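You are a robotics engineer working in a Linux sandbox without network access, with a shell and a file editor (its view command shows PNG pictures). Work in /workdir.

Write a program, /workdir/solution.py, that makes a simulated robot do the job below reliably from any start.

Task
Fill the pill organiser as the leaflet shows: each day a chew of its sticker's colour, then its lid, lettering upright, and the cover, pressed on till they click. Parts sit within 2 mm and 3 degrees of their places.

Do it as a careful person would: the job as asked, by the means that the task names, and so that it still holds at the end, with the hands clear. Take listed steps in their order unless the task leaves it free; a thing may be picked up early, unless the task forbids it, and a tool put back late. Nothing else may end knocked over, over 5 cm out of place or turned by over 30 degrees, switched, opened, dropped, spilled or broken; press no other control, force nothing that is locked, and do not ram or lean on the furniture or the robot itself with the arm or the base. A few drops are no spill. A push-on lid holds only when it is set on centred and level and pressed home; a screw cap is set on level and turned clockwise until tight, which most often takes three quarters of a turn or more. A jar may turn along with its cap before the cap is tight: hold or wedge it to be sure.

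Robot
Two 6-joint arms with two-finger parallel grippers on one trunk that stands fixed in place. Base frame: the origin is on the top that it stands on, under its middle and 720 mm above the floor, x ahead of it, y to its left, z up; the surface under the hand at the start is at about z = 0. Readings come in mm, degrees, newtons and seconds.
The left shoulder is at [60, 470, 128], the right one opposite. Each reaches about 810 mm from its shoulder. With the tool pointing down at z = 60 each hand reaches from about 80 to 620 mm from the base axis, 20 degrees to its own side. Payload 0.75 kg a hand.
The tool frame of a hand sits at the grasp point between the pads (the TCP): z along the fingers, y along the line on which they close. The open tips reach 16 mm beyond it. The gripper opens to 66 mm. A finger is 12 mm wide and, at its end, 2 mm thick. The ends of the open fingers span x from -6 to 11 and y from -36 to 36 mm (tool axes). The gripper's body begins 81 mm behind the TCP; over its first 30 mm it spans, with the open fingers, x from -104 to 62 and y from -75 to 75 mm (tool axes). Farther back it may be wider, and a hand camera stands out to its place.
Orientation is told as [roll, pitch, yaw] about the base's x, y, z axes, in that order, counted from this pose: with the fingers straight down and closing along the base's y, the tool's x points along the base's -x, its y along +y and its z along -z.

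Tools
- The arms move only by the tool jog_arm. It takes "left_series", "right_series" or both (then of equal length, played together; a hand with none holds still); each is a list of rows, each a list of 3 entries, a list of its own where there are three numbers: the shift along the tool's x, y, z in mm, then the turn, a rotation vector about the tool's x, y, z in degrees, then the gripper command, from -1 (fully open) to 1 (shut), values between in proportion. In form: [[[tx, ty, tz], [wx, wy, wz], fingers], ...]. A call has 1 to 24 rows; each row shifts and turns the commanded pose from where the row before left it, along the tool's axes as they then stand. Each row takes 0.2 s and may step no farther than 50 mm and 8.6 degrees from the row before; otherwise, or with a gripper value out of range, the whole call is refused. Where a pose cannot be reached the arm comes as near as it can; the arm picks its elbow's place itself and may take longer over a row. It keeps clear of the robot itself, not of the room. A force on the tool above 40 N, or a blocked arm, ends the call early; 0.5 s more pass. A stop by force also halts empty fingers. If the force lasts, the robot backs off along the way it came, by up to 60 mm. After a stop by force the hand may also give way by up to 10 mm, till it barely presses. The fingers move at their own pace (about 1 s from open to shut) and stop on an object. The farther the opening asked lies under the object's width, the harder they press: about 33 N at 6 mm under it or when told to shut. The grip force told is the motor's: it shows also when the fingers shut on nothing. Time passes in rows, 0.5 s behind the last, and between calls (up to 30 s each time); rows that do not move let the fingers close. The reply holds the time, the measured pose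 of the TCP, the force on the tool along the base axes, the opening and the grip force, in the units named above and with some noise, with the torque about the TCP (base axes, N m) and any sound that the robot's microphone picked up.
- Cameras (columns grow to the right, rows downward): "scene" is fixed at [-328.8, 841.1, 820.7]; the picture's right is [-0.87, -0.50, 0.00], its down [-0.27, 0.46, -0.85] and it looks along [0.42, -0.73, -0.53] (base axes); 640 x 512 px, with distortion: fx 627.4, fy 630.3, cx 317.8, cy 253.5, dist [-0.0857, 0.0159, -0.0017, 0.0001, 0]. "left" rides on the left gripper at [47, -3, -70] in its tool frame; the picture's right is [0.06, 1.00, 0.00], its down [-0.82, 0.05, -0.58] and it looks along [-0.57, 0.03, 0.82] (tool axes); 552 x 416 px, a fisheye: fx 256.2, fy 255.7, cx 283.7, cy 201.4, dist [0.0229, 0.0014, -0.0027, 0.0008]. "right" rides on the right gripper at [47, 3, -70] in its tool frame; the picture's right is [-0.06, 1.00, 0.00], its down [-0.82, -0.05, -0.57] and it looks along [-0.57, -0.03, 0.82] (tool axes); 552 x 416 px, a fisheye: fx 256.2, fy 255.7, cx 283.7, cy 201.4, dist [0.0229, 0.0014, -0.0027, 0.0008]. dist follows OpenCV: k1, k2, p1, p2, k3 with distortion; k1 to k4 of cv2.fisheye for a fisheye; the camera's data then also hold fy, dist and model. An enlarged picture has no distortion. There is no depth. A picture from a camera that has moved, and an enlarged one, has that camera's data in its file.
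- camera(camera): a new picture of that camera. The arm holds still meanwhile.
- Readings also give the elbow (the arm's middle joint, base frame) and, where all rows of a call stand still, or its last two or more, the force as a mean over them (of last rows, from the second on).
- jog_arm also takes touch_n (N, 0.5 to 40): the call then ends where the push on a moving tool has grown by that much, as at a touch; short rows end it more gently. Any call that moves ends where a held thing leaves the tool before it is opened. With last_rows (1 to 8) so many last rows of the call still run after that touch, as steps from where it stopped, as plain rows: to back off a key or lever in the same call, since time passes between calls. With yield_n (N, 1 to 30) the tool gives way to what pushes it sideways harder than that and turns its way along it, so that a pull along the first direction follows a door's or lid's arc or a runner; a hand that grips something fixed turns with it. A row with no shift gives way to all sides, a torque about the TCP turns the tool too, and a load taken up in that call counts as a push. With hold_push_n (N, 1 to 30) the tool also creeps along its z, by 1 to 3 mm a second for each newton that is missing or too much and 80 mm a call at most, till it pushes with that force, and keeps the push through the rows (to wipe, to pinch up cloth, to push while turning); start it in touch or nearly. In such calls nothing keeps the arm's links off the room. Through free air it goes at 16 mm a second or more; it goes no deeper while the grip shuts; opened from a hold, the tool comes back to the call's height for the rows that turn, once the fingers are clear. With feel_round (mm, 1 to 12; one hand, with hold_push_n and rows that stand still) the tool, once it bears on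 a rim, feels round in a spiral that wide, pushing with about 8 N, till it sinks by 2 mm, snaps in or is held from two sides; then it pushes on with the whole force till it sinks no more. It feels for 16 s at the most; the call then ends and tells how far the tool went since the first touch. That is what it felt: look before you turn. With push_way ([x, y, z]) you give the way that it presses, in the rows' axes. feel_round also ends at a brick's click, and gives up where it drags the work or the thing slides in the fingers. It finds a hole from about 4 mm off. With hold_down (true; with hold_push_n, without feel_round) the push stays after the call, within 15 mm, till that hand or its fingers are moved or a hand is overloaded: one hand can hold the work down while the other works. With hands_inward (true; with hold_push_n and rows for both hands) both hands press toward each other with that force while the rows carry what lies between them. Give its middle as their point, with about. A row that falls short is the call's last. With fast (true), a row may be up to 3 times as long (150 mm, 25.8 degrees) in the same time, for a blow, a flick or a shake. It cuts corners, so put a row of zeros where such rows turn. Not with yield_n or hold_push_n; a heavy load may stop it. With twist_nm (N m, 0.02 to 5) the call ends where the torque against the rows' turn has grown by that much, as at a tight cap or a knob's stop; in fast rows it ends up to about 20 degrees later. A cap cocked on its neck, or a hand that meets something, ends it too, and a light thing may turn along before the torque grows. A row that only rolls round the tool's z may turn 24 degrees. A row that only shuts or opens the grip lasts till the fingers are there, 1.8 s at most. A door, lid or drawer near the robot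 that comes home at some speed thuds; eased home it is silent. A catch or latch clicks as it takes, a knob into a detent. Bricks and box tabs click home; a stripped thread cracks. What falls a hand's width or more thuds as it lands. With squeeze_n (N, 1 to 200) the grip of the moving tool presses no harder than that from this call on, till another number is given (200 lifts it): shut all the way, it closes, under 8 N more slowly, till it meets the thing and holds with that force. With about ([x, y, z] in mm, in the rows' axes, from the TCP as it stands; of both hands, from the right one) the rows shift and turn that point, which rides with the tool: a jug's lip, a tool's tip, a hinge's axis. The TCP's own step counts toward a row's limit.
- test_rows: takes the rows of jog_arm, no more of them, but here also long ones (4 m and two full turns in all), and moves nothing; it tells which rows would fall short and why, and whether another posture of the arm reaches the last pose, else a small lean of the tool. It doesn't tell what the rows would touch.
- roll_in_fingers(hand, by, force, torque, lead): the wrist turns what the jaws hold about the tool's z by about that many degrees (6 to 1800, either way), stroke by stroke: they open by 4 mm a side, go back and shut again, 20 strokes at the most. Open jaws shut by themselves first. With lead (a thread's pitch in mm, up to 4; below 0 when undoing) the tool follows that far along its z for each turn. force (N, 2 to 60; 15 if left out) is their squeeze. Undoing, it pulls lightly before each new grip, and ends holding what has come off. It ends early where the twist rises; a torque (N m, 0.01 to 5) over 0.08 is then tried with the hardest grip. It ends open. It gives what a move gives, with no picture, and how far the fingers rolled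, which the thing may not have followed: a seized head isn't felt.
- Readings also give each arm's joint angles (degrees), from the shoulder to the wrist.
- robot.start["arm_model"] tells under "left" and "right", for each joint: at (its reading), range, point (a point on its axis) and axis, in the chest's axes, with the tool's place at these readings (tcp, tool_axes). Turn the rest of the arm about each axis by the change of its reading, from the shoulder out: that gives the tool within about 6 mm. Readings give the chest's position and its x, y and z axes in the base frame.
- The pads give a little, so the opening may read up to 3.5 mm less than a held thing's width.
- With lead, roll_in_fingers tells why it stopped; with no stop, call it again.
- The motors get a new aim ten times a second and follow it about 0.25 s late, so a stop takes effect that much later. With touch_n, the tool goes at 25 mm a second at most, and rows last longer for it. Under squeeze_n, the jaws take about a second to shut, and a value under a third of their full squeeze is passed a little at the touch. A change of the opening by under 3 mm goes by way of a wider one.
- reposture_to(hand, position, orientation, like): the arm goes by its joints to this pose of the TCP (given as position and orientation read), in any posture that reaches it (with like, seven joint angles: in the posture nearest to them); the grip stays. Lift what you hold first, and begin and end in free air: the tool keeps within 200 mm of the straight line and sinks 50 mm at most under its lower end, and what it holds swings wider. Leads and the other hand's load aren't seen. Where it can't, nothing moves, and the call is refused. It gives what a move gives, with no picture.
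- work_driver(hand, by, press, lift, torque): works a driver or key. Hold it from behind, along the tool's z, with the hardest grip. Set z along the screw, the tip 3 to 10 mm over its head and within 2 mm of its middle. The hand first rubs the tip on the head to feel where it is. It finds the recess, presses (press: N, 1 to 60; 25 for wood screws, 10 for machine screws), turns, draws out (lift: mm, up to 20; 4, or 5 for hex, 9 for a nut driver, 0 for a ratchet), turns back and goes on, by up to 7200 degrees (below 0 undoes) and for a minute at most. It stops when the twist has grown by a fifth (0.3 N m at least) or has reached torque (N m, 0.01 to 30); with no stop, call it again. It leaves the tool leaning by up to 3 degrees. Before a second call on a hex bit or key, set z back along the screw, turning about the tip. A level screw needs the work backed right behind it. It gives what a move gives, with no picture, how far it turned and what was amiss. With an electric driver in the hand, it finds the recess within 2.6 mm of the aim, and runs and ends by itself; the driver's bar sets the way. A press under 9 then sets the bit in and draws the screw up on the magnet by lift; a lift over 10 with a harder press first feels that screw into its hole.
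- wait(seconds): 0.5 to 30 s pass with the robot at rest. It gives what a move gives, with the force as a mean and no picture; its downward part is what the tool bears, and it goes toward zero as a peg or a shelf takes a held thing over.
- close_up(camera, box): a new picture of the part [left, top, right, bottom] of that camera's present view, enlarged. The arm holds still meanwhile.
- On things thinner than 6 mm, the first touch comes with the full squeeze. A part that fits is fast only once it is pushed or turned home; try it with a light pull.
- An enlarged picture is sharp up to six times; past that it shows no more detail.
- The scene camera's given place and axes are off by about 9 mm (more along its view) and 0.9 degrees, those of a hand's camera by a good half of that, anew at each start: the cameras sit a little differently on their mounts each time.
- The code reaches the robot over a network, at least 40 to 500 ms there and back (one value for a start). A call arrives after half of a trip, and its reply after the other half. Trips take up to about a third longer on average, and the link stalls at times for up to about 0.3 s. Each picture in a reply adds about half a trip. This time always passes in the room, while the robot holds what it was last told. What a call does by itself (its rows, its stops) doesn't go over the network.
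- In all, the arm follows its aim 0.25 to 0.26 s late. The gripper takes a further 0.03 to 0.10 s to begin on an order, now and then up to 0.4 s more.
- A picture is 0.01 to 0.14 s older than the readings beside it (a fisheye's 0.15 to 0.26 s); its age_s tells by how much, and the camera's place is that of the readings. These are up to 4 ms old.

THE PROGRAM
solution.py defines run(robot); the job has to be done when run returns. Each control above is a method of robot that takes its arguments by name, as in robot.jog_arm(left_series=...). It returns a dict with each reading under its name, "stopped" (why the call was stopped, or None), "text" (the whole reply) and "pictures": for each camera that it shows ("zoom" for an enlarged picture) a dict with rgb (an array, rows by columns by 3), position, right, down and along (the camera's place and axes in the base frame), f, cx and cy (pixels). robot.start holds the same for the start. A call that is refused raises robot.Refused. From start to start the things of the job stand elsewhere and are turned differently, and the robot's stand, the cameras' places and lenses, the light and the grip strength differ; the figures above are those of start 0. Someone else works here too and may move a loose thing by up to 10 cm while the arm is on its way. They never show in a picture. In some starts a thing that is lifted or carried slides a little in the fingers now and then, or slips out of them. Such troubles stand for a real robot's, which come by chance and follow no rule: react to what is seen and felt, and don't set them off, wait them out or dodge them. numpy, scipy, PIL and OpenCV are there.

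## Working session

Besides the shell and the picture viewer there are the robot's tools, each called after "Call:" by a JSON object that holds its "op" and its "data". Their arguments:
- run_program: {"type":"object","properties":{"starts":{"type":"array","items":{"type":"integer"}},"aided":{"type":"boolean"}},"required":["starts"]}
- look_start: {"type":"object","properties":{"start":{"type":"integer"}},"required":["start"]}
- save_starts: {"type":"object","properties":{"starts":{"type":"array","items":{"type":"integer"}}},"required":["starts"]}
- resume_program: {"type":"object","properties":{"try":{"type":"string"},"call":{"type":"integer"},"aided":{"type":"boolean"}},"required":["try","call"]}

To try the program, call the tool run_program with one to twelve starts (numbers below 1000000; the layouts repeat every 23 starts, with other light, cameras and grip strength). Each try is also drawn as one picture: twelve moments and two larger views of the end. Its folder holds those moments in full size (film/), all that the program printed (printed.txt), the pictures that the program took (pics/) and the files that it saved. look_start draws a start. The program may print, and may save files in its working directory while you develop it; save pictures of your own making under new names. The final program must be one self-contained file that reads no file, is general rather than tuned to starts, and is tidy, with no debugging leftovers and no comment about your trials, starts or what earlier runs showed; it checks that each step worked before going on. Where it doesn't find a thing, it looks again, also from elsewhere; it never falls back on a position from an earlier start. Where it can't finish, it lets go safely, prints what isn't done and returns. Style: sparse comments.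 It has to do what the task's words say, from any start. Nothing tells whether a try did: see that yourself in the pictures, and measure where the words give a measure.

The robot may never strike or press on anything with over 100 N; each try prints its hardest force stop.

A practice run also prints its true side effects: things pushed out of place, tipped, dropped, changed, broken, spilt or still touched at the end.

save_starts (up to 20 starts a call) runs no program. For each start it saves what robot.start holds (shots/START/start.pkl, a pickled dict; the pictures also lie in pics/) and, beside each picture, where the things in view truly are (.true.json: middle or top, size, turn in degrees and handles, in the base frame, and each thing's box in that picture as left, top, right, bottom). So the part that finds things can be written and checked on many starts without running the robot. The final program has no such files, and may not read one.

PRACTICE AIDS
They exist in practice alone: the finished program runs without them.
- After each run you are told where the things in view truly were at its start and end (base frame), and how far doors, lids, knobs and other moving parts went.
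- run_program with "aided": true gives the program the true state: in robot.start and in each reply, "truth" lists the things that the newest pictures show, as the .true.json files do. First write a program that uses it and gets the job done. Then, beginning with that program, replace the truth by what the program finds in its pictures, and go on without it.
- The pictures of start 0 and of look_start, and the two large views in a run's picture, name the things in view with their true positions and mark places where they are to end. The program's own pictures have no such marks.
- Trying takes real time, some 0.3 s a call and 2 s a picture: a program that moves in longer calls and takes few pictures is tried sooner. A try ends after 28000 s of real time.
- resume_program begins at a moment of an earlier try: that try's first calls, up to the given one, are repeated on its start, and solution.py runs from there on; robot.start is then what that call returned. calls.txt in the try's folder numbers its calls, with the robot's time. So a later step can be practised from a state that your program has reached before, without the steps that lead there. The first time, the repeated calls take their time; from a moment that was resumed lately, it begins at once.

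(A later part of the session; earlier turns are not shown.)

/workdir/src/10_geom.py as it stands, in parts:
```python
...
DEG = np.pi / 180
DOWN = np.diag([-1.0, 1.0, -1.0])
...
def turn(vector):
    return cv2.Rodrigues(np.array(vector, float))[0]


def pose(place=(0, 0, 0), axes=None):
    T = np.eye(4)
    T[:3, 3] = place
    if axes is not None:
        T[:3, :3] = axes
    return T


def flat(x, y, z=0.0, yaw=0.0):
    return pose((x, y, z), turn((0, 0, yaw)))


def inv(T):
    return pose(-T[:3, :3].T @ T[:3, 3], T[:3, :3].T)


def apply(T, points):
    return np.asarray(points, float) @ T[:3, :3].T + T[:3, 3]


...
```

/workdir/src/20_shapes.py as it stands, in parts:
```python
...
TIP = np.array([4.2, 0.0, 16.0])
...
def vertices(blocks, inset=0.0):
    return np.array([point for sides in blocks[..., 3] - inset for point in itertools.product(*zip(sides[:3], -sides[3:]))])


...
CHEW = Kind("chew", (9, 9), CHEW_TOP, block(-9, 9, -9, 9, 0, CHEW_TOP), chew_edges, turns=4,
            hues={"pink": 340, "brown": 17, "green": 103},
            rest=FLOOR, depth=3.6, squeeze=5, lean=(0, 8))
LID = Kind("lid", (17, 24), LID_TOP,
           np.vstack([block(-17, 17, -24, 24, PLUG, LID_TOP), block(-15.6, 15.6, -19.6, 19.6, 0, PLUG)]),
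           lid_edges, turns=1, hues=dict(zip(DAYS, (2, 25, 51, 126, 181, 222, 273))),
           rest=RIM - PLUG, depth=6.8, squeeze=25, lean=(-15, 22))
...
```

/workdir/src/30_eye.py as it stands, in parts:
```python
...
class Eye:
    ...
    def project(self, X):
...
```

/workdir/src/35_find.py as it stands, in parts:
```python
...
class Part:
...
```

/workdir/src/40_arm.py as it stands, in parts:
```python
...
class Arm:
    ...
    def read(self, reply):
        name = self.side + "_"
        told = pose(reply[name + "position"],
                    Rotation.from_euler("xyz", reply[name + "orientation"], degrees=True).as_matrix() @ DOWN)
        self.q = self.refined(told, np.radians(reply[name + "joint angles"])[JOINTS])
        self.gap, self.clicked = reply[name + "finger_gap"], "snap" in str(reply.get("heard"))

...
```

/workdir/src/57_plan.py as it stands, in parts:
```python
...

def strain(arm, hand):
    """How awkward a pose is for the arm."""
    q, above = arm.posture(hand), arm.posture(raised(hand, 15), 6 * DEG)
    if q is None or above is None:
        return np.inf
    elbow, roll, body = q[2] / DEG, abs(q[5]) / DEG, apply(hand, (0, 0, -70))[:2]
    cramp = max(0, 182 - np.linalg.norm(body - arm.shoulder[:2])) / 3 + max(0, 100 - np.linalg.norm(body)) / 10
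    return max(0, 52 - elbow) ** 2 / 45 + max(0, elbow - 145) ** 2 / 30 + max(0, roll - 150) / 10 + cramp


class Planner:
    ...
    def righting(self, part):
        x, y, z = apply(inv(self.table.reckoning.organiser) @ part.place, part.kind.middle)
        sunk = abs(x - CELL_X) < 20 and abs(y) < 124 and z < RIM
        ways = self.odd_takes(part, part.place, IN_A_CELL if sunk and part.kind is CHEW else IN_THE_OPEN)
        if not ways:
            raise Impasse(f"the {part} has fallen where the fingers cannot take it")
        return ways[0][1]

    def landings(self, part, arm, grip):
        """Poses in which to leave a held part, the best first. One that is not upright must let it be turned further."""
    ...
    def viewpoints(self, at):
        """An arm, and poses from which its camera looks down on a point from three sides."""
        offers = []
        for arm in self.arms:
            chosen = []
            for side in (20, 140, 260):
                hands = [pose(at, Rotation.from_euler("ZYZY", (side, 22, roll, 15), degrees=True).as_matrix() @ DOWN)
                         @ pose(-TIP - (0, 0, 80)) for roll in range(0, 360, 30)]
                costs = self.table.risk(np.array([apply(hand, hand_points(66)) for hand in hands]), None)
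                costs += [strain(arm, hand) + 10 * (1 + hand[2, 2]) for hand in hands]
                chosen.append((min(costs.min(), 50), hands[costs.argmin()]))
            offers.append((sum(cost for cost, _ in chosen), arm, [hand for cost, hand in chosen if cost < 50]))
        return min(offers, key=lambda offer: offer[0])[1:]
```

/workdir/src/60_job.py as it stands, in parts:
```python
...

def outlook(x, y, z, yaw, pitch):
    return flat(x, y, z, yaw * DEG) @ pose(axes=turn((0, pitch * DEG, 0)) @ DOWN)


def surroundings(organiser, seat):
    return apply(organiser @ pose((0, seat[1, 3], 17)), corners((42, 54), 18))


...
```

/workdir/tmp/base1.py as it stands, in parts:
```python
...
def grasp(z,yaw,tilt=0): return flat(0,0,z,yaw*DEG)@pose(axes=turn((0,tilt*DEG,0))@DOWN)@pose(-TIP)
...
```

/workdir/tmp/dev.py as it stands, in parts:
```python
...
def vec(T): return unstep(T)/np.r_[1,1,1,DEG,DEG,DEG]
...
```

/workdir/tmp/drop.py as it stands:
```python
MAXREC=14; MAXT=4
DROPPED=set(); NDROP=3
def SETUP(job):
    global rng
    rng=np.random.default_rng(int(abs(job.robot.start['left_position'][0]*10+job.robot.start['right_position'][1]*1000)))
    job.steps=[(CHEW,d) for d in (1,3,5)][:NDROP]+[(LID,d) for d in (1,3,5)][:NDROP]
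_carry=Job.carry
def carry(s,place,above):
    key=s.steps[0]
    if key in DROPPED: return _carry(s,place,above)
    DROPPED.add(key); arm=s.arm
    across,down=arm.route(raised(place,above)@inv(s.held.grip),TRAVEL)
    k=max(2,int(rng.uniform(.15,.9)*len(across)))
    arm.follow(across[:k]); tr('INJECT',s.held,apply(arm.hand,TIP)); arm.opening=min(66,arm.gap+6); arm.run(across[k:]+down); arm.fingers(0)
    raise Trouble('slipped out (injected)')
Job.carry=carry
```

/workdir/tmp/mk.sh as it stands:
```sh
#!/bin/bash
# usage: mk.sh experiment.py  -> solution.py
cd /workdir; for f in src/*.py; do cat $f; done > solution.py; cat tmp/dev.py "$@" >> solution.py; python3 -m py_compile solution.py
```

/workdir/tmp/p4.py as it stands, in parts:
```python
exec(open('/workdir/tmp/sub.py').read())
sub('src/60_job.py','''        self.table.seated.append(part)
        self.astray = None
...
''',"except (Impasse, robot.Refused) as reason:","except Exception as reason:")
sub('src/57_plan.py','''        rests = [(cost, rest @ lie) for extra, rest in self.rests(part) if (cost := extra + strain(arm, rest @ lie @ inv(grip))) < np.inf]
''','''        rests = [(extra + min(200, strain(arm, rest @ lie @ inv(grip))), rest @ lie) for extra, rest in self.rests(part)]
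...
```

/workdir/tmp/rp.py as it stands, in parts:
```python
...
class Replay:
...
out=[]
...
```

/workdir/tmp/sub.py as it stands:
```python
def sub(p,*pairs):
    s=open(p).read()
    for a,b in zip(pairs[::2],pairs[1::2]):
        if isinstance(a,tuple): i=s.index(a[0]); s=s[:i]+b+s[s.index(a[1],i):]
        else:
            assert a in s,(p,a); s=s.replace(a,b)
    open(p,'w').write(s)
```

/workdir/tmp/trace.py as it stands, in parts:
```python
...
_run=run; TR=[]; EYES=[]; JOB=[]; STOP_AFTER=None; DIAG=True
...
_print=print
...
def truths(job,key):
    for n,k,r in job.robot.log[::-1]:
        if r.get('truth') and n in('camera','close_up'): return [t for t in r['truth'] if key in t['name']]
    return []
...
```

```bash
cd /workdir && python3 - <<'EOF'
exec(open('/workdir/tmp/sub.py').read())
sub('src/57_plan.py','''                hands = [pose(at, Rotation.from_euler("ZYZY", (side, 22, roll, 15), degrees=True).as_matrix() @ DOWN)
                         @ pose(-TIP - (0, 0, 80)) for roll in range(0, 360, 30)]
''','''                slant = pose(at, turn((0, 0, side * DEG)) @ turn((0, 22 * DEG, 0)))
                hands = [slant @ outlook(0, 0, 0, roll, 15) @ pose(-TIP - (0, 0, 80)) for roll in range(0, 360, 30)]
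''','''def strain(arm, hand):''','''def outlook(x, y, z, yaw, pitch):
    return flat(x, y, z, yaw * DEG) @ pose(axes=turn((0, pitch * DEG, 0)) @ DOWN)


def strain(arm, hand):''')
sub('src/60_job.py',('def outlook(','def surroundings'),'')
EOF
cat tmp/lib.py; cat > tmp/t45.py <<'EOF'
src=open('/workdir/tmp/rp.py').read().split('R=Replay')[0]
exec(src)
exec(open('/workdir/tmp/drop.py').read())
R=Replay(pickle.load(open(f'/workdir/runs/{sys.argv[1]}/log.pkl','rb')),int(sys.argv[2])+1)
try: _run(R)
except Done: pass
J=JOB[0]; _print(len(R.log),J.astray)
import time
for at in ((300,100,70),(300,100,8),(340,0,42),(100,-20,8),(500,-400,8),(60,-250,8)):
    t=time.time(); arm,hands=J.planner.viewpoints(np.array(at,float))
    _print(at,arm.side,round(time.time()-t,2))
    for h in hands:
        cam=h@arm.mount; X=apply(inv(cam),at)
        _print('   ',apply(h,TIP),'cam',cam[:3,3]-at,'px',arm.lens.project(X),round(strain(arm,h),1),round(np.degrees(np.arccos(-h[2,2]))))
for kind,name in ((CHEW,'brown'),(LID,'Monday')):
  for axes in (np.eye(3),turn((np.pi/2,0,0)),turn((0,np.pi/2,0)),turn((np.pi,0,0)),turn((.4,.1,0))):
    P=pose(axes=axes); P=pose((250,40,-apply(P,vertices(kind.solid))[:,2].min()))@P
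    part=Part(kind,name,P); t=time.time()
    for k in range(4):
        hold=J.planner.righting(part); grip=inv(hold.grasp); hold.arm.gap=hold.width
        rest=J.planner.landings(part,hold.arm,grip)[0]
        _print(kind.name,k,hold.arm.side,hold.width,'from',vec(part.place@hold.grasp@pose(TIP,DOWN)),'to',vec(rest@hold.grasp@pose(TIP,DOWN)),'up',rest[2,:3],round(time.time()-t,1))
        part.place=rest
        if rest[2,2]>.98: break
    _print()
EOF
mkdir -p /tmp/w1; cd /tmp/w1 && python3 /workdir/tmp/t45.py 029_start3 64
```

```text
import glob,pickle,json,time,os
exec(compile("\n".join(open(f).read() for f in sorted(glob.glob('/workdir/src/*.py'))),'lib','exec'))
exec(compile(open('/workdir/tmp/dev.py').read(),'dev','exec'))
class Fake:
    def __init__(s,start): s.start=start
def shot(n): return pickle.load(open(f'/workdir/shots/{n}/start.pkl','rb'))
def mont(ims,path,cols=4,size=480):
    out=[]
    for a in ims:
        k=size/max(a.shape[:2]); a=cv2.resize(np.clip(a,0,255).astype(np.uint8),None,fx=k,fy=k,interpolation=cv2.INTER_AREA)
        if a.ndim==2: a=np.dstack([a]*3)
        out.append(a)
    h=max(a.shape[0] for a in out); w=max(a.shape[1] for a in out)
    out=[np.pad(a,((0,h-a.shape[0]),(0,w-a.shape[1]),(0,0))) for a in out]
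    cols=min(cols,len(out))
    while len(out)%cols: out.append(out[0]*0)
    cv2.imwrite(path,np.vstack([np.hstack(out[i:i+cols]) for i in range(0,len(out),cols)])[...,::-1])
[61] Trying again: slipped out (injected)
65 brown chew
(300, 100, 70) left 0.32
    [308.  113.9 148.4] cam [ 63.3  24.2 154.3] px [282.5 117.7] 0.0 12
    [264.5 102.7 141.6] cam [-48.3  45.6 154.9] px [282.5 117.7] 0.0 26
    [279.   84.1 145.5] cam [ -5.8 -62.1 156.6] px [282.5 117.7] 0.0 19
(300, 100, 8) left 0.36
    [309.2 103.3  87.4] cam [ 61.5  26.1 154.7] px [282.5 117.7] 0.0 7
    [283.9 100.   86.4] cam [-52.6  42.8 154.3] px [282.5 117.7] 0.0 12
    [308.1  86.1  86.4] cam [-10.7 -67.  154.3] px [282.5 117.7] 0.0 12
(340, 0, 42) left 0.32
    [348.   13.9 120.4] cam [ 63.3  24.2 154.3] px [282.5 117.7] 0.0 12
    [323.9  -0.  120.4] cam [-52.6  42.8 154.3] px [282.5 117.7] 0.0 12
    [319.  -15.9 117.5] cam [ -5.8 -62.1 156.6] px [282.5 117.7] 8.8 19
(100, -20, 8) right 0.34
    [134.3 -29.6  79.6] cam [ 56.8  20.7 166.7] px [296.8 110.4] 0.0 26
    [97.2 -4.1 86.4] cam [-52.1  36.5 165.5] px [296.8 110.4] 0.1 12
    [108.1 -33.9  86.4] cam [ -6.6 -69.3 163.1] px [296.8 110.4] 0.0 12
(500, -400, 8) right 0.23
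    [ 508.  -386.1   86.4] cam [ 63.3  28.9 163.1] px [296.8 110.4] 0.7 12
    [ 473.7 -401.3   83.5] cam [-56.9  43.5 162.2] px [296.8 110.4] 0.0 19
    [ 479.  -415.9   83.5] cam [ -7.5 -60.8 166.4] px [296.8 110.4] 0.0 19
(60, -250, 8) right 0.23
    [ 102.4 -253.7   75.8] cam [ 58.6  17.9 166.4] px [296.8 110.4] 0.0 32
    [  56.7 -223.8   83.5] cam [-49.   36.9 166.4] px [296.8 110.4] 0.0 19
    [  68.1 -263.9   86.4] cam [ -6.6 -69.3 163.1] px [296.8 110.4] 0.0 12
chew 0 right 18.0 from [250.   40.    8.5   0.    0.    0. ] to [200.   20.    8.5   0.    0.    0. ] up [0. 0. 1.] 1.6

chew 0 right 14.0 from [250.   33.   10.5   0.    0.  180. ] to [200.   20.   10.5   0.    0.  -45. ] up [0. 1. 0.] 4.7
chew 1 left 18.0 from [ 200.8   20.8   10.   -54.6  -22.6 -125.7] to [200.7  20.7   8.8 -15.3  36.9  43.2] up [0.  0.1 1. ] 6.5

chew 0 right 18.0 from [257.   40.   10.5   0.    0.    0. ] to [200.   20.   10.5   0.    0.   45. ] up [-1.  0.  0.] 4.9
chew 1 left 18.0 from [ 200.8   20.8   10.   -54.6  -22.6 -125.7] to [200.7  20.7   8.8 -15.3  36.9  43.2] up [-0.1  0.   1. ] 6.8

chew 0 right 18.0 from [248.9  40.    8.   -0.  -47.    0. ] to [ 199.3   19.3   10.6   45.5   18.9 -128.6] up [-1.   0.  -0.1] 4.9
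chew 1 left 18.0 from [ 200.8   20.8   10.5  -54.6  -22.6 -125.7] to [200.7  20.7   9.4 -15.3  36.9  43.2] up [-0.1  0.   1. ] 6.7

chew 0 right 18.0 from [250.7  36.7  12.2  22.9  -0.2  -1.2] to [199.8  20.    8.5   0.   -6.1   0. ] up [0. 0. 1.] 1.6

lid 0 right 48.0 from [250.  40.  11.   0.   0.   0.] to [200.  40.  11.   0.   0.   0.] up [0. 0. 1.] 1.4

lid 0 right 34.0 from [250.   29.5  25.5   0.    0.   90. ] to [196.3  40.   25.5   0.    0.    0. ] up [0. 1. 0.] 3.1
lid 1 right 34.0 from [195.2  40.   25.    0.  -47.    0. ] to [ 199.5   39.5   13.    45.5   18.9 -128.6] up [0.  0.1 1. ] 4.3

lid 0 left 48.0 from [262.7  40.   19.8   0.   39.    0. ] to [197.7  40.   14.    0.  -47.    0. ] up [-0.1  0.   1. ] 1.4

lid 0 right 48.0 from [247.8  40.    6.5  -0.  -47.    0. ] to [ 201.3   41.3   19.6   45.5   18.9 -128.6] up [-1.   0.  -0.1] 3.1
lid 1 left 48.0 from [ 203.4   43.4   18.3  -54.6  -22.6 -125.7] to [200.3  40.3  13.7 -15.3  36.9  43.2] up [-0.1  0.   1. ] 4.4

lid 0 right 48.0 from [251.   35.7  19.2  22.9  -0.2  -1.2] to [199.9  40.   11.    0.   -6.1   0. ] up [0. 0. 1.] 1.7
```

```bash
cd /workdir && tmp/mk.sh tmp/trace.py tmp/drop.py
```

```text
(no output)
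```

Call:
{"op": "run_program", "data": {"starts": [3,6,7,12], "aided": true}}

```text
start 3: the program ran to its end; ended at 3035 s after 1305 calls; force stops 0; side effects: none; picture: runs/030_start3/film.png
truly, at the start (base frame, mm): calcium chew middle [474.0, 76.0, 7.0], turned -106.0 degrees; iron chew middle [278.0, 166.0, 7.0], turned 156.0 degrees; calcium chew middle [282.0, 105.0, 7.0], turned 42.0 degrees; zinc chew middle [195.0, 193.0, 7.0], turned 18.0 degrees; iron chew middle [118.0, 1.0, 7.0], turned 18.0 degrees; calcium chew middle [504.0, 22.0, 7.0], turned -105.0 degrees; zinc chew middle [208.0, -129.0, 7.0], turned 134.0 degrees; monday lid middle [287.0, -445.0, 8.0], turned 38.0 degrees; tuesday lid middle [278.0, -355.0, 8.0], turned 165.0 degrees; wednesday lid middle [153.0, -63.0, 8.0], turned 161.0 degrees; thursday lid middle [376.0, -288.0, 8.0], turned 21.0 degrees; friday lid middle [382.0, -420.0, 8.0], turned -81.0 degrees; saturday lid middle [518.0, -270.0, 8.0], turned -88.0 degrees; sunday lid middle [195.0, -190.0, 8.0], turned -145.0 degrees; organiser cover middle [433.0, -96.0, 13.0], turned -95.0 degrees; pill organiser middle [318.0, -90.0, 20.0], turned -90.0 degrees
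truly, at the end (base frame, mm): calcium chew middle [474.0, 76.0, 7.0], turned -106.0 degrees; iron chew middle [180.0, 21.0, 9.0], turned -46.0 degrees; calcium chew middle [282.0, 105.0, 7.0], turned 42.0 degrees; zinc chew middle [195.0, 193.0, 7.0], turned 18.0 degrees; iron chew middle [118.0, 1.0, 7.0], turned 18.0 degrees; calcium chew middle [504.0, 22.0, 7.0], turned -105.0 degrees; zinc chew middle [208.0, -129.0, 7.0], turned 134.0 degrees; monday lid middle [287.0, -445.0, 8.0], turned 38.0 degrees; tuesday lid middle [278.0, -355.0, 8.0], turned 165.0 degrees; wednesday lid middle [153.0, -63.0, 8.0], turned 161.0 degrees; thursday lid middle [376.0, -288.0, 8.0], turned 21.0 degrees; friday lid middle [382.0, -420.0, 8.0], turned -81.0 degrees; saturday lid middle [518.0, -270.0, 8.0], turned -88.0 degrees; sunday lid middle [195.0, -190.0, 8.0], turned -145.0 degrees; organiser cover middle [433.0, -96.0, 13.0], turned -95.0 degrees; price ticket middle [230.0, 392.0, 29.0], turned -90.0 degrees
[59] Trying again: slipped out (injected)
[383] Trying again: the brown chew was missed
[417] Trying again: the brown chew was missed
[1115] Trying again: a move of the right arm was refused: row 1 steps farther than a row can; nothing moved
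[1301] Stopped: the chew could not be put in its place
[1304] Not done: Tuesday's chew; Thursday's chew; Saturday's chew; Tuesday's lid; Thursday's lid; Saturday's lid
 left 6 calls 1305 clock 3035.1 real 3904 MB 401

start 6: the program ran to its end; ended at 2316 s after 1000 calls; force stops 0; side effects: none; picture: runs/030_start6/film.png
truly, at the start (base frame, mm): calcium chew middle [388.0, 91.0, 7.0], turned 165.0 degrees; iron chew middle [144.0, -17.0, 7.0], turned 88.0 degrees; calcium chew middle [463.0, 87.0, 7.0], turned 34.0 degrees; zinc chew middle [166.0, 263.0, 7.0], turned 71.0 degrees; iron chew middle [325.0, 134.0, 7.0], turned 43.0 degrees; calcium chew middle [421.0, 130.0, 7.0], turned 47.0 degrees; zinc chew middle [415.0, 174.0, 7.0], turned 154.0 degrees; monday lid middle [55.0, -215.0, 8.0], turned -59.0 degrees; tuesday lid middle [386.0, -530.0, 8.0], turned -49.0 degrees; wednesday lid middle [196.0, -103.0, 8.0], turned 176.0 degrees; thursday lid middle [354.0, -258.0, 8.0], turned 110.0 degrees; friday lid middle [294.0, -366.0, 8.0], turned 21.0 degrees; saturday lid middle [563.0, -359.0, 8.0], turned 1.0 degrees; sunday lid middle [193.0, -198.0, 8.0], turned -150.0 degrees; organiser cover middle [448.0, -83.0, 13.0], turned -90.0 degrees; pill organiser middle [318.0, -90.0, 20.0], turned -90.0 degrees
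truly, at the end (base frame, mm): calcium chew middle [388.0, 91.0, 7.0], turned 165.0 degrees; iron chew middle [144.0, -17.0, 7.0], turned 88.0 degrees; calcium chew middle [463.0, 87.0, 7.0], turned 34.0 degrees; zinc chew middle [166.0, 263.0, 7.0], turned 71.0 degrees; iron chew middle [179.0, 58.0, 7.0], turned 44.0 degrees; calcium chew middle [421.0, 130.0, 7.0], turned 47.0 degrees; zinc chew middle [415.0, 174.0, 7.0], turned 154.0 degrees; monday lid middle [55.0, -215.0, 8.0], turned -59.0 degrees; tuesday lid middle [386.0, -530.0, 8.0], turned -49.0 degrees; wednesday lid middle [196.0, -103.0, 8.0], turned 176.0 degrees; thursday lid middle [354.0, -258.0, 8.0], turned 110.0 degrees; friday lid middle [294.0, -366.0, 8.0], turned 21.0 degrees; saturday lid middle [563.0, -359.0, 8.0], turned 1.0 degrees; sunday lid middle [193.0, -198.0, 8.0], turned -150.0 degrees; organiser cover middle [448.0, -83.0, 13.0], turned -90.0 degrees; lane divider middle [377.0, 407.0, 30.0], turned -90.0 degrees
[61] Trying again: slipped out (injected)
[551] Trying again: the left arm does not reach
[660] Trying again: the brown chew was missed
[731] Trying again: the brown chew was missed
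[793] Trying again: the brown chew was missed
[886] Trying again: the brown chew was missed
[958] Trying again: the brown chew was missed
[997] Stopped: the chew could not be put in its place
[1000] Not done: Tuesday's chew; Thursday's chew; Saturday's chew; Tuesday's lid; Thursday's lid; Saturday's lid
 left 6 calls 1001 clock 2316.1 real 3268 MB 349

start 7: the program ran to its end; ended at 941 s after 424 calls; force stops 0; side effects: none; picture: runs/030_start7/film.png
truly, at the start (base frame, mm): calcium chew middle [380.0, 68.0, 7.0], turned 1.0 degrees; iron chew middle [180.0, -50.0, 7.0], turned -69.0 degrees; calcium chew middle [259.0, 42.0, 7.0], turned 169.0 degrees; zinc chew middle [218.0, -41.0, 7.0], turned -96.0 degrees; iron chew middle [460.0, 56.0, 7.0], turned 36.0 degrees; calcium chew middle [196.0, -242.0, 7.0], turned 178.0 degrees; zinc chew middle [303.0, 27.0, 7.0], turned 180.0 degrees; monday lid middle [215.0, -408.0, 8.0], turned -22.0 degrees; tuesday lid middle [196.0, -140.0, 8.0], turned -168.0 degrees; wednesday lid middle [330.0, -399.0, 8.0], turned -47.0 degrees; thursday lid middle [260.0, -510.0, 8.0], turned -113.0 degrees; friday lid middle [480.0, -511.0, 8.0], turned 43.0 degrees; saturday lid middle [130.0, -175.0, 8.0], turned -161.0 degrees; sunday lid middle [338.0, -521.0, 8.0], turned 56.0 degrees; organiser cover middle [416.0, -206.0, 13.0], turned -93.0 degrees; lane divider middle [377.0, 379.0, 30.0], turned -90.0 degrees
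truly, at the end (base frame, mm): calcium chew middle [380.0, 68.0, 7.0], turned 1.0 degrees; iron chew middle [226.0, -97.0, 9.0], turned 34.0 degrees; calcium chew middle [259.0, 42.0, 7.0], turned 169.0 degrees; zinc chew middle [218.0, -41.0, 7.0], turned -96.0 degrees; iron chew middle [460.0, 56.0, 7.0], turned 36.0 degrees; calcium chew middle [196.0, -242.0, 7.0], turned 178.0 degrees; zinc chew middle [303.0, 27.0, 7.0], turned 180.0 degrees; monday lid middle [215.0, -408.0, 8.0], turned -22.0 degrees; tuesday lid middle [196.0, -140.0, 8.0], turned -168.0 degrees; thursday lid middle [260.0, -510.0, 8.0], turned -113.0 degrees; friday lid middle [480.0, -511.0, 8.0], turned 43.0 degrees; saturday lid middle [130.0, -175.0, 8.0], turned -161.0 degrees; organiser cover middle [416.0, -206.0, 13.0], turned -93.0 degrees; pill organiser middle [318.0, -190.0, 20.0], turned -90.0 degrees; lane divider middle [377.0, 379.0, 30.0], turned -90.0 degrees; price ticket middle [230.0, 380.0, 29.0], turned -90.0 degrees
[48] Trying again: the brown chew is not where it was
[55] Trying again: the brown chew is not where it was
[122] Trying again: slipped out (injected)
[352] Trying again: the brown chew was missed
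.arm.hand, part.place]):
               ~~~~~~~~~~~~~~~^^^^^^^^^^^^^^^^^^^^^^^^^^^^^
  File "solution.py", line 1825, in wide_looks
    yield from self.tour(SHIFTS[0])
               ~~~~~~~~~^^^^^^^^^^^
  File "solution.py", line 2059, in _tr
    if NT[0]>MAXT: raise KeyboardInterrupt('too many tours')
                   ^^^^^^^^^^^^^^^^^^^^^^^^^^^^^^^^^^^^^^^^^
KeyboardInterrupt: too many tours

 left 6 calls 425 clock 940.7 real 1441 MB 532

start 12: the program ran to its end; ended at 898 s after 474 calls; force stops 3, the hardest at 49 N; side effects: none; picture: runs/030_start12/film.png
truly, at the start (base frame, mm): calcium chew middle [485.0, -35.0, 7.0], turned -35.0 degrees; iron chew middle [231.0, -191.0, 7.0], turned -112.0 degrees; calcium chew middle [479.0, 150.0, 7.0], turned 156.0 degrees; zinc chew middle [259.0, 152.0, 7.0], turned 116.0 degrees; iron chew middle [392.0, 125.0, 7.0], turned 86.0 degrees; calcium chew middle [186.0, 159.0, 7.0], turned -52.0 degrees; zinc chew middle [178.0, -117.0, 7.0], turned -145.0 degrees; monday lid middle [354.0, -439.0, 8.0], turned 15.0 degrees; tuesday lid middle [193.0, -461.0, 8.0], turned -69.0 degrees; wednesday lid middle [48.0, -275.0, 8.0], turned -40.0 degrees; thursday lid middle [195.0, -369.0, 8.0], turned 37.0 degrees; friday lid middle [411.0, -392.0, 8.0], turned -1.0 degrees; saturday lid middle [395.0, -305.0, 8.0], turned -14.0 degrees; sunday lid middle [164.0, -258.0, 8.0], turned -28.0 degrees; organiser cover middle [424.0, -82.0, 13.0], turned -90.0 degrees; pill organiser middle [318.0, -90.0, 20.0], turned -90.0 degrees
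truly, at the end (base frame, mm): calcium chew middle [485.0, -35.0, 7.0], turned -35.0 degrees; iron chew middle [231.0, -191.0, 7.0], turned -112.0 degrees; calcium chew middle [479.0, 150.0, 7.0], turned 156.0 degrees; zinc chew middle [259.0, 152.0, 7.0], turned 116.0 degrees; iron chew middle [338.0, 16.0, 16.0], turned -48.0 degrees; calcium chew middle [186.0, 159.0, 7.0], turned -52.0 degrees; zinc chew middle [178.0, -117.0, 7.0], turned -145.0 degrees; monday lid middle [354.0, -439.0, 8.0], turned 15.0 degrees; tuesday lid middle [193.0, -461.0, 8.0], turned -69.0 degrees; wednesday lid middle [48.0, -275.0, 8.0], turned -40.0 degrees; thursday lid middle [195.0, -369.0, 8.0], turned 37.0 degrees; friday lid middle [411.0, -392.0, 8.0], turned -1.0 degrees; saturday lid middle [395.0, -305.0, 8.0], turned -14.0 degrees; sunday lid middle [164.0, -258.0, 8.0], turned -28.0 degrees; organiser cover middle [424.0, -82.0, 13.0], turned -90.0 degrees; lane divider middle [377.0, 443.0, 30.0], turned -90.0 degrees
[60] Trying again: slipped out (injected)
[100] Trying again: the brown chew was missed
[132] Trying again: the brown chew was missed
[182] Trying again: the right arm was stopped: stopped in row 3 (right hand): the force on the tool passed its limit at 40 N (the readings are from after the stop); the c
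[220] Trying again: the brown chew was missed
[251] Trying again: the brown chew was missed
[280] Trying again: the brown chew was missed
[317] Trying again: the left arm was stopped: stopped in row 1 (left hand): the force on the tool passed its limit at 49 N (the readings are from after the stop); the com
[354] Trying again: the left arm was stopped: stopped in row 3 (left hand): the force on the tool passed its limit at 40 N (the readings are from after the stop); the com
[383] Trying again: the brown chew was missed
[413] Trying again: the brown chew was missed
[432] Trying again: a move of the left arm was refused: row 1 steps farther than a row can; nothing moved
[468] Trying again: the brown chew was missed
[468] Stopped: the chew could not be put in its place
[473] Not done: Tuesday's chew; Thursday's chew; Saturday's chew; Tuesday's lid; Thursday's lid; Saturday's lid
 left 6 calls 474 clock 898.1 real 1404 MB 333
```

```bash
cd /workdir; for s in 3 6; do echo "=== $s"; grep -v "org \|settle\|FINGERS\|SURVEY" runs/030_start$s/trace.txt | cut -c1-230 | head -60; done
```

```text
=== 3
[0] TOUR 1
[44] PLAN brown chew left (np.False_, 0) [278.4 162.9  66.8] -> [329.6 -20.4   9.  -90.1]
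[49]   measure brown chew 0.87 109 [-0.5 -0.4  1.3  0.1 -0.1  0.2]
[51]   measure brown chew 0.85 107 [-0.2  0.3 -0.3  0.2 -0.   0.1]
[55]   measure brown chew 0.86 109 [ 0.1  0.6  0.1  0.   0.  -0.2]
[56]   fingers 0.0 gap 17.4 moved [ 0.3 -0.4  0.1  0.1  0.1 -0. ] elbow 111
[56]   grip brown chew 17.4 [ 0.6  0.  -0.4  0.   0.   0. ]
[57] INJECT brown chew [304.5  93.8  80.9]
[59]   fingers 0.0 gap 0.0 moved [ 0.2  0.   2.6 -0.   0.1  0.2] elbow 43
[59] PRINT Trying again: slipped out (injected)
[60]   fingers 3.2 gap 3.9 moved [ 0.1  0.   0.3  0.   0.  -0. ] elbow 43
[82]   silhouettes 3 0.5
[82] EXAMINE brown chew [307.7  85.8  12. ] [315.   89.    7.4   8.9 -80.1  14.4] [('iron chew', [308.0, 89.0, 7.0], 0), ('calcium chew', [282.0, 105.0, 7.0], 0)]
[82] RIGHTING right 18.0 23.0 [ 304.7   86.5   14.9   43.     2.6 -158.8] turns 0.0
[87]   silhouettes 1 0.06
[87]   close_in [316.3  88.1   7.7   8.6 -80.3  14.2]
[91]   fingers 0.0 gap 17.4 moved [-0.2 -0.3  0.   0.1 -0.1 -0. ] elbow 57
[91]   grip brown chew 17.4 [ 0.5  0.  -0.   0.  -1.2  0. ]
[102]   fingers 28.7 gap 28.6 moved [-0.1 -0.1 -0.1  0.1 -0.   0.1] elbow 82
[103] PUT DOWN [179.4  20.    0.7   7.1   0.  179.9]
[118]   silhouettes 3 0.56
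[118] EXAMINE brown chew [180.3  18.7  12. ] [188.5  18.7   8.3 -72.9 -70.   64.9] [('iron chew', [181.0, 21.0, 9.0], 90)]
[118] RIGHTING right 18.0 29.0 [180.4  19.1   8.9  -0.6 -47.   -3.1] turns 0.0
[123]   silhouettes 1 0.19
[123]   close_in [189.8  18.3   9.8 -72.9 -69.9  65. ]
[136]   fingers 0.0 gap 17.7 moved [ 0.3 -0.5  0.1  0.1  0.   0.1] elbow 80
[136]   grip brown chew 17.7 [ 0.  -0.6 -0.1  0.4  0.   0. ]
[143]   fingers 28.7 gap 28.6 moved [ 0.1  0.  -0.1 -0.1  0.   0.1] elbow 109
[144] PUT DOWN [199.4  19.4   1.1  -6.9   2.8 -44.9]
[160]   silhouettes 3 0.31
[160] EXAMINE brown chew [200.4  18.9  12. ] [195.2  14.    8.6  47.  104.1  99.6] [('iron chew', [200.0, 21.0, 7.0], 0)]
[160] RIGHTING left 18.0 29.0 [ 201.    19.6    9.2  -56.   -18.8 -125. ] turns 0.0
[165]   silhouettes 1 0.97
[165]   close_in [195.2  13.5   8.4  46.1 103.2 100.1]
[172]   fingers 0.0 gap 17.7 moved [ 0.5 -0.4 -0.8  0.1 -0.1  0. ] elbow 99
[172]   grip brown chew 17.7 [ 0.  -0.5 -0.3 -0.5  0.   0. ]
[181]   fingers 28.7 gap 28.6 moved [ 0.6 -0.2  0.4  0.2 -0.1  0.2] elbow 103
[182] PUT DOWN [180.6  20.6   1.2   7.   -2.9 -44.9]
[198]   silhouettes 3 0.56
[198] EXAMINE brown chew [177.6  18.1  12. ] [173.6  14.2   8.8 -33.7  83.3  35.9] [('iron chew', [179.0, 21.0, 9.0], 90)]
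[198] RIGHTING left 18.0 29.0 [ 179.4   19.8   10.1  -55.   -21.7 -125.7] turns 0.0
[203]   silhouettes 1 0.22
[203]   close_in [173.5  13.4   8.8 -33.5  82.8  35.9]
[213]   fingers 0.0 gap 17.4 moved [-0.7  0.6 -0.1 -0.1 -0.2  0. ] elbow 103
[213]   grip brown chew 17.4 [0.6 0.  0.6 0.  0.3 0. ]
[220]   fingers 28.4 gap 28.6 moved [-0.2 -0.8  0.1  0.2 -0.   0.1] elbow 104
[221] PUT DOWN [ 180.2   20.2    0.4    2.6    1.1 -135. ]
[235]   silhouettes 3 0.4
[235] EXAMINE brown chew [180.7  19.5  12. ] [174.9  14.5   8.  -86.3  37.3 -29.8] [('iron chew', [180.0, 22.0, 7.0], 0)]
[235] RIGHTING left 18.0 29.0 [ 180.5   20.4    8.7  -55.4  -19.  -122.2] turns 0.0
[239]   silhouettes 1 0.95
[239]   close_in [175.4  13.8   8.1 -85.6  36.4 -30.9]
[249]   fingers 0.0 gap 17.7 moved [ 0.2  0.   0.1 -0.1  0.  -0. ] elbow 104
[249]   grip brown chew 17.7 [ 0.  -0.   0.1 -0.2  0.   0. ]
[255]   fingers 28.7 gap 28.9 moved [-0.4  0.1 -0.  -0.1 -0.2 -0.1] elbow 103
[256] PUT DOWN [180.6  20.6   1.1  -3.3  -7.9 134.8]
[270]   silhouettes 3 0.54
[270] EXAMINE brown chew [178.8  18.9  12. ] [ 174.7   15.7    7.6  -99.   -38.  -103. ] [('iron chew', [180.0, 22.0, 9.0], 90)]
[270] RIGHTING left 18.0 29.0 [180.5  21.2   9.1 -13.5  37.6  42.4] turns 0.0
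[273]   silhouettes 1 0.75
=== 6
[0] TOUR 1
[43] PLAN brown chew left (np.False_, 0) [323.9 138.6  45. ] -> [331.4 -13.9   9.   90.9]
[48]   measure brown chew 0.95 111 [ 0.8 -0.2 -2.5  0.7  0.3 -0.8]
[50]   measure brown chew 0.99 121 [-0.  -0.   1.1  0.2  0.1 -0.2]
[57]   measure brown chew 1.00 123 [-0.4  0.3  0.5  0.   0.  -0.1]
[58]   fingers 0.0 gap 17.5 moved [-0.1 -0.1 -0.3  0.1  0.   0. ] elbow 98
[58]   grip brown chew 17.5 [-0.3  0.   0.8  0.  -0.2  0. ]
[59] INJECT brown chew [337.9  46.4  74.9]
[61]   fingers 0.0 gap 0.0 moved [-0.9  0.3  3.2 -0.2 -0.4 -0.1] elbow 51
[61] PRINT Trying again: slipped out (injected)
[62]   fingers 3.2 gap 4.0 moved [ 0.1  0.   0.   0.   0.  -0. ] elbow 51
[86]   silhouettes 3 0.44
[86] EXAMINE brown chew [277.  192.1  12. ] [ 283.2  197.     7.5  107.3   23.6 -121.9] [('iron chew', [278.0, 191.0, 7.0], 180)]
[86] RIGHTING left 18.0 29.0 [275.8 193.9   9.3  11.  -46.   20.8] turns 0.0
[89]   silhouettes 1 0.62
[89]   close_in [ 284.1  197.2    7.4  106.    23.2 -122.4]
[94]   fingers 0.0 gap 17.5 moved [-0.1  0.3  0.4 -0.2  0.1 -0.3] elbow 120
[94]   grip brown chew 17.5 [-0.1  0.   0.5  0.  -0.1  0. ]
[101]   fingers 28.5 gap 28.7 moved [-1.1  1.4  0.8 -0.3 -0.7  0.4] elbow 111
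[102] PUT DOWN [ 180.   60.    0.   -0.   -0. -135.]
[115]   silhouettes 3 0.7
[115] EXAMINE brown chew [181.  59.  12.] [185.1  65.    9.5  36.3 -81.7  32.4] [('iron chew', [180.0, 58.0, 9.0], 90)]
[115] RIGHTING right 18.0 29.0 [179.4  59.3  10.8  21.3 -43.2  40.3] turns 0.0
[120]   silhouettes 1 0.2
[120]   close_in [185.2  65.8  10.   35.9 -81.4  33. ]
[135]   fingers 0.0 gap 17.8 moved [-0.5 -0.3 -0.1  0.2 -0.1  0.1] elbow 103
[135]   grip brown chew 17.8 [-0.1  0.   0.7  0.  -0.7  0. ]
[141]   fingers 28.5 gap 28.7 moved [-0.3 -0.8  0.3  0.2  0.1  0.2] elbow 99
[142] PUT DOWN [ 179.8   59.8    0.4   -3.    -1.2 -135. ]
[156]   silhouettes 3 0.42
[156] EXAMINE brown chew [180.4  59.7  12. ] [ 174.6   63.2    9.1  -38.9   94.6 -101.9] [('iron chew', [180.0, 57.0, 7.0], 0)]
[156] RIGHTING right 18.0 29.0 [180.2  57.9  11.   13.2  27.8 -41.4] turns 0.0
[160]   silhouettes 1 0.08
[160]   close_in [ 174.    64.9    9.4  -38.9   94.4 -102.6]
[167]   fingers 0.0 gap 17.5 moved [ 0.2  0.   0.1  0.1  0.1 -0.2] elbow 81
[167]   grip brown chew 17.5 [ 0.  -0.8 -0.  -1.1  0.   0. ]
[177]   fingers 28.5 gap 28.4 moved [ 0.5  0.2  0.1 -0.1  0.1  0.2] elbow 68
[178] PUT DOWN [178.9  60.    1.4  -7.1   7.1 -89.8]
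[193]   silhouettes 3 0.54
[193] EXAMINE brown chew [188.1  57.7  12. ] [195.8  56.3  10.3 -69.6 -69.6  64.8] [('iron chew', [188.0, 55.0, 9.0], 90)]
[193] RIGHTING right 18.0 29.0 [187.7  56.6  11.2   1.4 -47.   -3.5] turns 0.0
[198]   silhouettes 1 0.19
[198]   close_in [195.8  56.7   9.1 -69.6 -69.2  65.4]
[214]   fingers 0.0 gap 17.8 moved [-0.2 -1.1  0.4  0.2 -0.  -0.3] elbow 70
[214]   grip brown chew 17.8 [ 0.  -4.6  0.9  0.4  0.   0. ]
[220]   fingers 28.5 gap 28.7 moved [ 0.6  0.1  0.1 -0.1  0.1  0. ] elbow 98
[221] PUT DOWN [179.6  59.6   0.8  -4.7   1.9 -45. ]
[235]   silhouettes 3 0.41
[235] EXAMINE brown chew [180.1  59.1  12. ] [174.2  62.4   9.3  94.6 -40.2 107.9] [('iron chew', [179.0, 56.0, 7.0], 0)]
[235] RIGHTING left 18.0 29.0 [179.7  57.1  11.4  13.4  27.7 -42.1] turns 0.0
[238]   silhouettes 1 0.1
[238]   close_in [174.1  63.7   9.5  94.7 -40.7 107.6]
[246]   fingers 0.0 gap 17.5 moved [-0.3 -0.1  0.7  0.  -0.1  0. ] elbow 66
[246]   grip brown chew 17.5 [ 0.6  0.   0.1  0.  -0.2  0. ]
[254]   fingers 28.5 gap 28.7 moved [-1.1 -0.8  1.1  0.2  0.1  0.5] elbow 112
[255] PUT DOWN [180.6  60.6   1.    2.5  -6.1  45. ]
[268]   silhouettes 3 0.67
[268] EXAMINE brown chew [178.5  58.6  12. ] [174.9  52.5   9.6  31.5 100.   94.3] [('iron chew', [179.0, 56.0, 9.0], 90)]
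[268] RIGHTING left 18.0 29.0 [ 180.6   58.3   10.7  -50.8  -34.3 -129.9] turns 0.0
[272]   silhouettes 1 0.61
```

```bash
cd /workdir && rm -rf old/src030; cp -r src old/src030; cat > tmp/t46.py <<'EOF'
# dumps the examine pictures of a run
src=open('/workdir/tmp/rp.py').read().split('R=Replay')[0]
exec(src)
exec(open('/workdir/tmp/drop.py').read())
R=Replay(pickle.load(open(f'/workdir/runs/{sys.argv[1]}/log.pkl','rb')),int(sys.argv[2])+1); out=[]
def flush(): EYES.clear()
def pack(e): return dict(n=e.n,pic=list(R.log[e.n][2]['pictures'].values())[0],white=e.arm.white,place=e.place,blockers=e.blockers,org=getattr(e,'fits',{}).get('organiser_edges') and e.fits['organiser_edges'].share)
_lp=lying_pose
def lying_pose(part,eyes,twins,solids):
    r=_lp(part,eyes,twins,solids)
    out.append(dict(kind=part.kind.name,name=part.name,before=part.place,eyes=[pack(e) for e in eyes],twins=twins,solids=solids,found=r,truth=truths(JOB[0],part.kind.name),organiser=JOB[0].organiser))
    return r
try: _run(R)
except (Done,KeyboardInterrupt): pass
_print(len(R.log),len(out))
pickle.dump(out,open(f'/workdir/tmp/ex_{sys.argv[1]}.pkl','wb'))
EOF
cd /tmp/w1 && (for s in 3 6; do python3 /workdir/tmp/t46.py 030_start$s 700 | tail -1; done) & cd /tmp/w1; for s in 7 12; do python3 /workdir/tmp/t46.py 030_start$s 700 | tail -1; done; wait; cd /workdir;  for s in 7 12; do echo "=== $s"; grep -v "org \|settle\|FINGERS\|SURVEY" runs/030_start$s/trace.txt | cut -c1-230 | head -42; done
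```

```text
701 18
425 13
435 12
701 18
=== 7
[0] TOUR 1
[43] PLAN brown chew left (np.False_, 8) [ 444.1   51.9 -143.1] -> [140.  20.   0.   0.]
[48]   measure brown chew 0.34 40 [ 4.3  4.1  1.2  0.  -0.   2.1]
[48] PRINT Trying again: the brown chew is not where it was
[50] PLAN brown chew left (np.False_, 0) [ 436.4   43.9 -142.1] -> [140.  20.   0.   0.]
[55]   measure brown chew 0.44 62 [-0.2  3.2 -0.4  0.1 -0.2  0.6]
[55] PRINT Trying again: the brown chew is not where it was
[57] PLAN brown chew left (np.False_, 0) [436.1  44.3  36.9] -> [140.  20.   0.   0.]
[61]   MOVED brown chew False [436.1  44.3  36.9]
[61] TOUR 2
[102] PLAN brown chew right (np.False_, 0) [158.4 -47.2 -71.6] -> [ 321.3 -115.2    9.    91.1]
[106]   MOVED brown chew True [169.9 -49.6 -69.4]
[106] PLAN brown chew right (np.False_, 0) [ 169.9  -49.6 -159.4] -> [ 321.3 -115.2    9.    91.1]
[112]   measure brown chew 0.98 119 [ 0.2  0.3 -2.2 -0.6  0.1  0.6]
[114]   measure brown chew 1.00 124 [-0.2 -0.2  1.2 -0.2  0.  -0.2]
[118]   measure brown chew 1.00 124 [ 0.6 -0.1 -0.4  0.1 -0.  -0.3]
[119]   fingers 0.0 gap 17.4 moved [-0.6  0.6  0.2 -0.3 -0.1 -0.1] elbow 97
[119]   grip brown chew 17.4 [ 0.1  0.  -0.6  0.  -0.2  0. ]
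[120] INJECT brown chew [230.9 -70.4  70.8]
[122]   fingers 0.0 gap 0.0 moved [-0.3 -0.2  2.1 -0.  -0.2  0.2] elbow 90
[122] PRINT Trying again: slipped out (injected)
[123]   fingers 3.2 gap 4.1 moved [-0.2  0.5  0.2 -0.1 -0.1 -0. ] elbow 90
[138]   silhouettes 3 1.04
[138] EXAMINE brown chew [216.6 -94.4  12. ] None [('iron chew', [228.0, -95.0, 9.0], 90)]
[152]   silhouettes 3 1.63
[152] EXAMINE brown chew [445.3  60.1  12. ] None [('iron chew', [460.0, 56.0, 7.0], 0)]
[167]   silhouettes 3 1.11
[167] EXAMINE brown chew [219.5 -97.1  12. ] None [('iron chew', [228.0, -95.0, 9.0], 90)]
[177] TOUR 3
[184] EXAMINE brown chew [558.8  62.   12. ] None []
[199]   silhouettes 3 1.67
[199] EXAMINE brown chew [448.5  56.8  12. ] None [('iron chew', [460.0, 56.0, 7.0], 0)]
[234] EXAMINE brown chew [ 266.7 -172.5   12. ] None []
[256] EXAMINE brown chew [ 176.9 -166.2   12. ] None []
[269]   silhouettes 3 4.87
[269] EXAMINE brown chew [360.9 402.6  12. ] None []
[282]   silhouettes 3 5.57
[282] EXAMINE brown chew [402.  245.3  12. ] None []
[282] PLAN brown chew right (np.False_, 30) [ 441.8   14.6 -146.3] -> [140. -20.   0.   0.]
[287]   MOVED brown chew False [ 441.8   14.6 -146.3]
[287] PLAN brown chew left (np.False_, 0) [ 448.1   62.4 -143.1] -> [140. -20.   0.   0.]
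[292]   MOVED brown chew False [ 448.1   62.4 -143.1]
=== 12
[0] TOUR 1
[43] PLAN brown chew left (np.False_, 0) [389.9 123.3  90. ] -> [326.9 -19.7   9.  -90.3]
[48]   measure brown chew 0.96 115 [ 0.4  0.2 -2.7 -0.1 -0.3  0.5]
[50]   measure brown chew 0.98 122 [-0.7 -0.2  1.9 -0.4  0.1  0.1]
[56]   measure brown chew 0.95 118 [ 0.1  0.1 -0.   0.  -0.  -0.2]
[57]   fingers 0.0 gap 17.4 moved [-0.   0.1 -0.1 -0.  -0.1  0. ] elbow 84
[57]   grip brown chew 17.4 [ 0.6  0.  -0.1  0.  -0.   0. ]
[58] INJECT brown chew [344.1   5.8  72.7]
[60]   fingers 0.0 gap 0.0 moved [-0.1 -0.1  1.7  0.  -0.1  0. ] elbow 46
[60] PRINT Trying again: slipped out (injected)
[61]   fingers 3.2 gap 4.0 moved [-0.6  0.3  0.3 -0.1 -0.1  0. ] elbow 46
[80]   silhouettes 3 0.77
[80] EXAMINE brown chew [324.4  16.5  12. ] [328.   20.8  14.6  80.7 -41.  113.6] [('iron chew', [334.0, 19.0, 16.0], 180)]
[80] RIGHTING left 14.0 17.2 [332.1  16.1  18.  -16.3  -6.1  40.9] turns 1.0
[84]   silhouettes 1 0.76
[84]   close_in [328.3  20.8  14.3  79.9 -42.  115.1]
[100]   fingers 0.0 gap 0.0 moved [ 0.3  3.6  2.  -0.6 -0.2  0.2] elbow 86
[100] PRINT Trying again: the brown chew was missed
[101]   fingers 3.2 gap 3.1 moved [ 0.  -2.5 -0.   0.5  0.1  0.2] elbow 86
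[118]   silhouettes 3 0.75
[118] EXAMINE brown chew [330.7  15.2  12. ] [ 340.4   14.6   17.4 -101.5   26.7   82.3] [('iron chew', [337.0, 22.0, 16.0], 180)]
[118] RIGHTING left 14.0 17.2 [ 335.1   19.    22.5   13.9    7.1 -138.4] turns 1.0
[121]   silhouettes 1 0.72
[121]   close_in [ 339.8   14.2   17.5 -101.8   27.3   82.4]
[132]   fingers 0.0 gap 7.1 moved [-1.5 -0.3  0.2 -0.  -0.4  0.2] elbow 63
[132] PRINT Trying again: the brown chew was missed
[133]   fingers 10.3 gap 10.8 moved [-0.9  0.6 -0.9 -0.3  0.   0.1] elbow 63
[151]   silhouettes 3 1.01
[151] EXAMINE brown chew [326.4  16.2  12. ] None [('iron chew', [333.0, 22.0, 16.0], 180)]
[164]   silhouettes 3 0.95
[164] EXAMINE brown chew [333.6  17.3  12. ] [335.6  16.2  16.5 -70.9 -44.2  21.4] [('iron chew', [333.0, 22.0, 16.0], 180)]
[164] RIGHTING right 14.0 17.2 [331.   20.7  18.7  18.1   7.5  44.6] turns 1.0
[169]   silhouettes 1 0.68
[169]   close_in [336.1  17.4  16.3 -69.7 -43.9  21.6]
[182]   EVENT None stopped in row 3 (right hand): the force on the tool passed its limit at 40 N (the readings are from after the stop); the commande
[182] PRINT Trying again: the right arm was stopped: stopped in row 3 (right hand): the force on the tool passed its limit at 40 N (the readings are from after the stop); the commanded pose is now the measured one
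[199]   silhouettes 3 0.94
[199] EXAMINE brown chew [326.3  18.2  12. ] [336.1  16.1  16.2 -19.2 -86.7 -52.8] [('iron chew', [334.0, 22.0, 16.0], 180)]
[199] RIGHTING right 18.0 21.2 [329.8  19.8  21.9  19.1  -8.4 -46.8] turns 1.0
[204]   silhouettes 1 1.02
[204]   close_in [338.2  15.2  17.  -20.2 -87.7 -52.7]
[220]   fingers 0.0 gap 0.0 moved [-4.4  1.5  7.6 -0.1 -0.1  0.4] elbow 80
```

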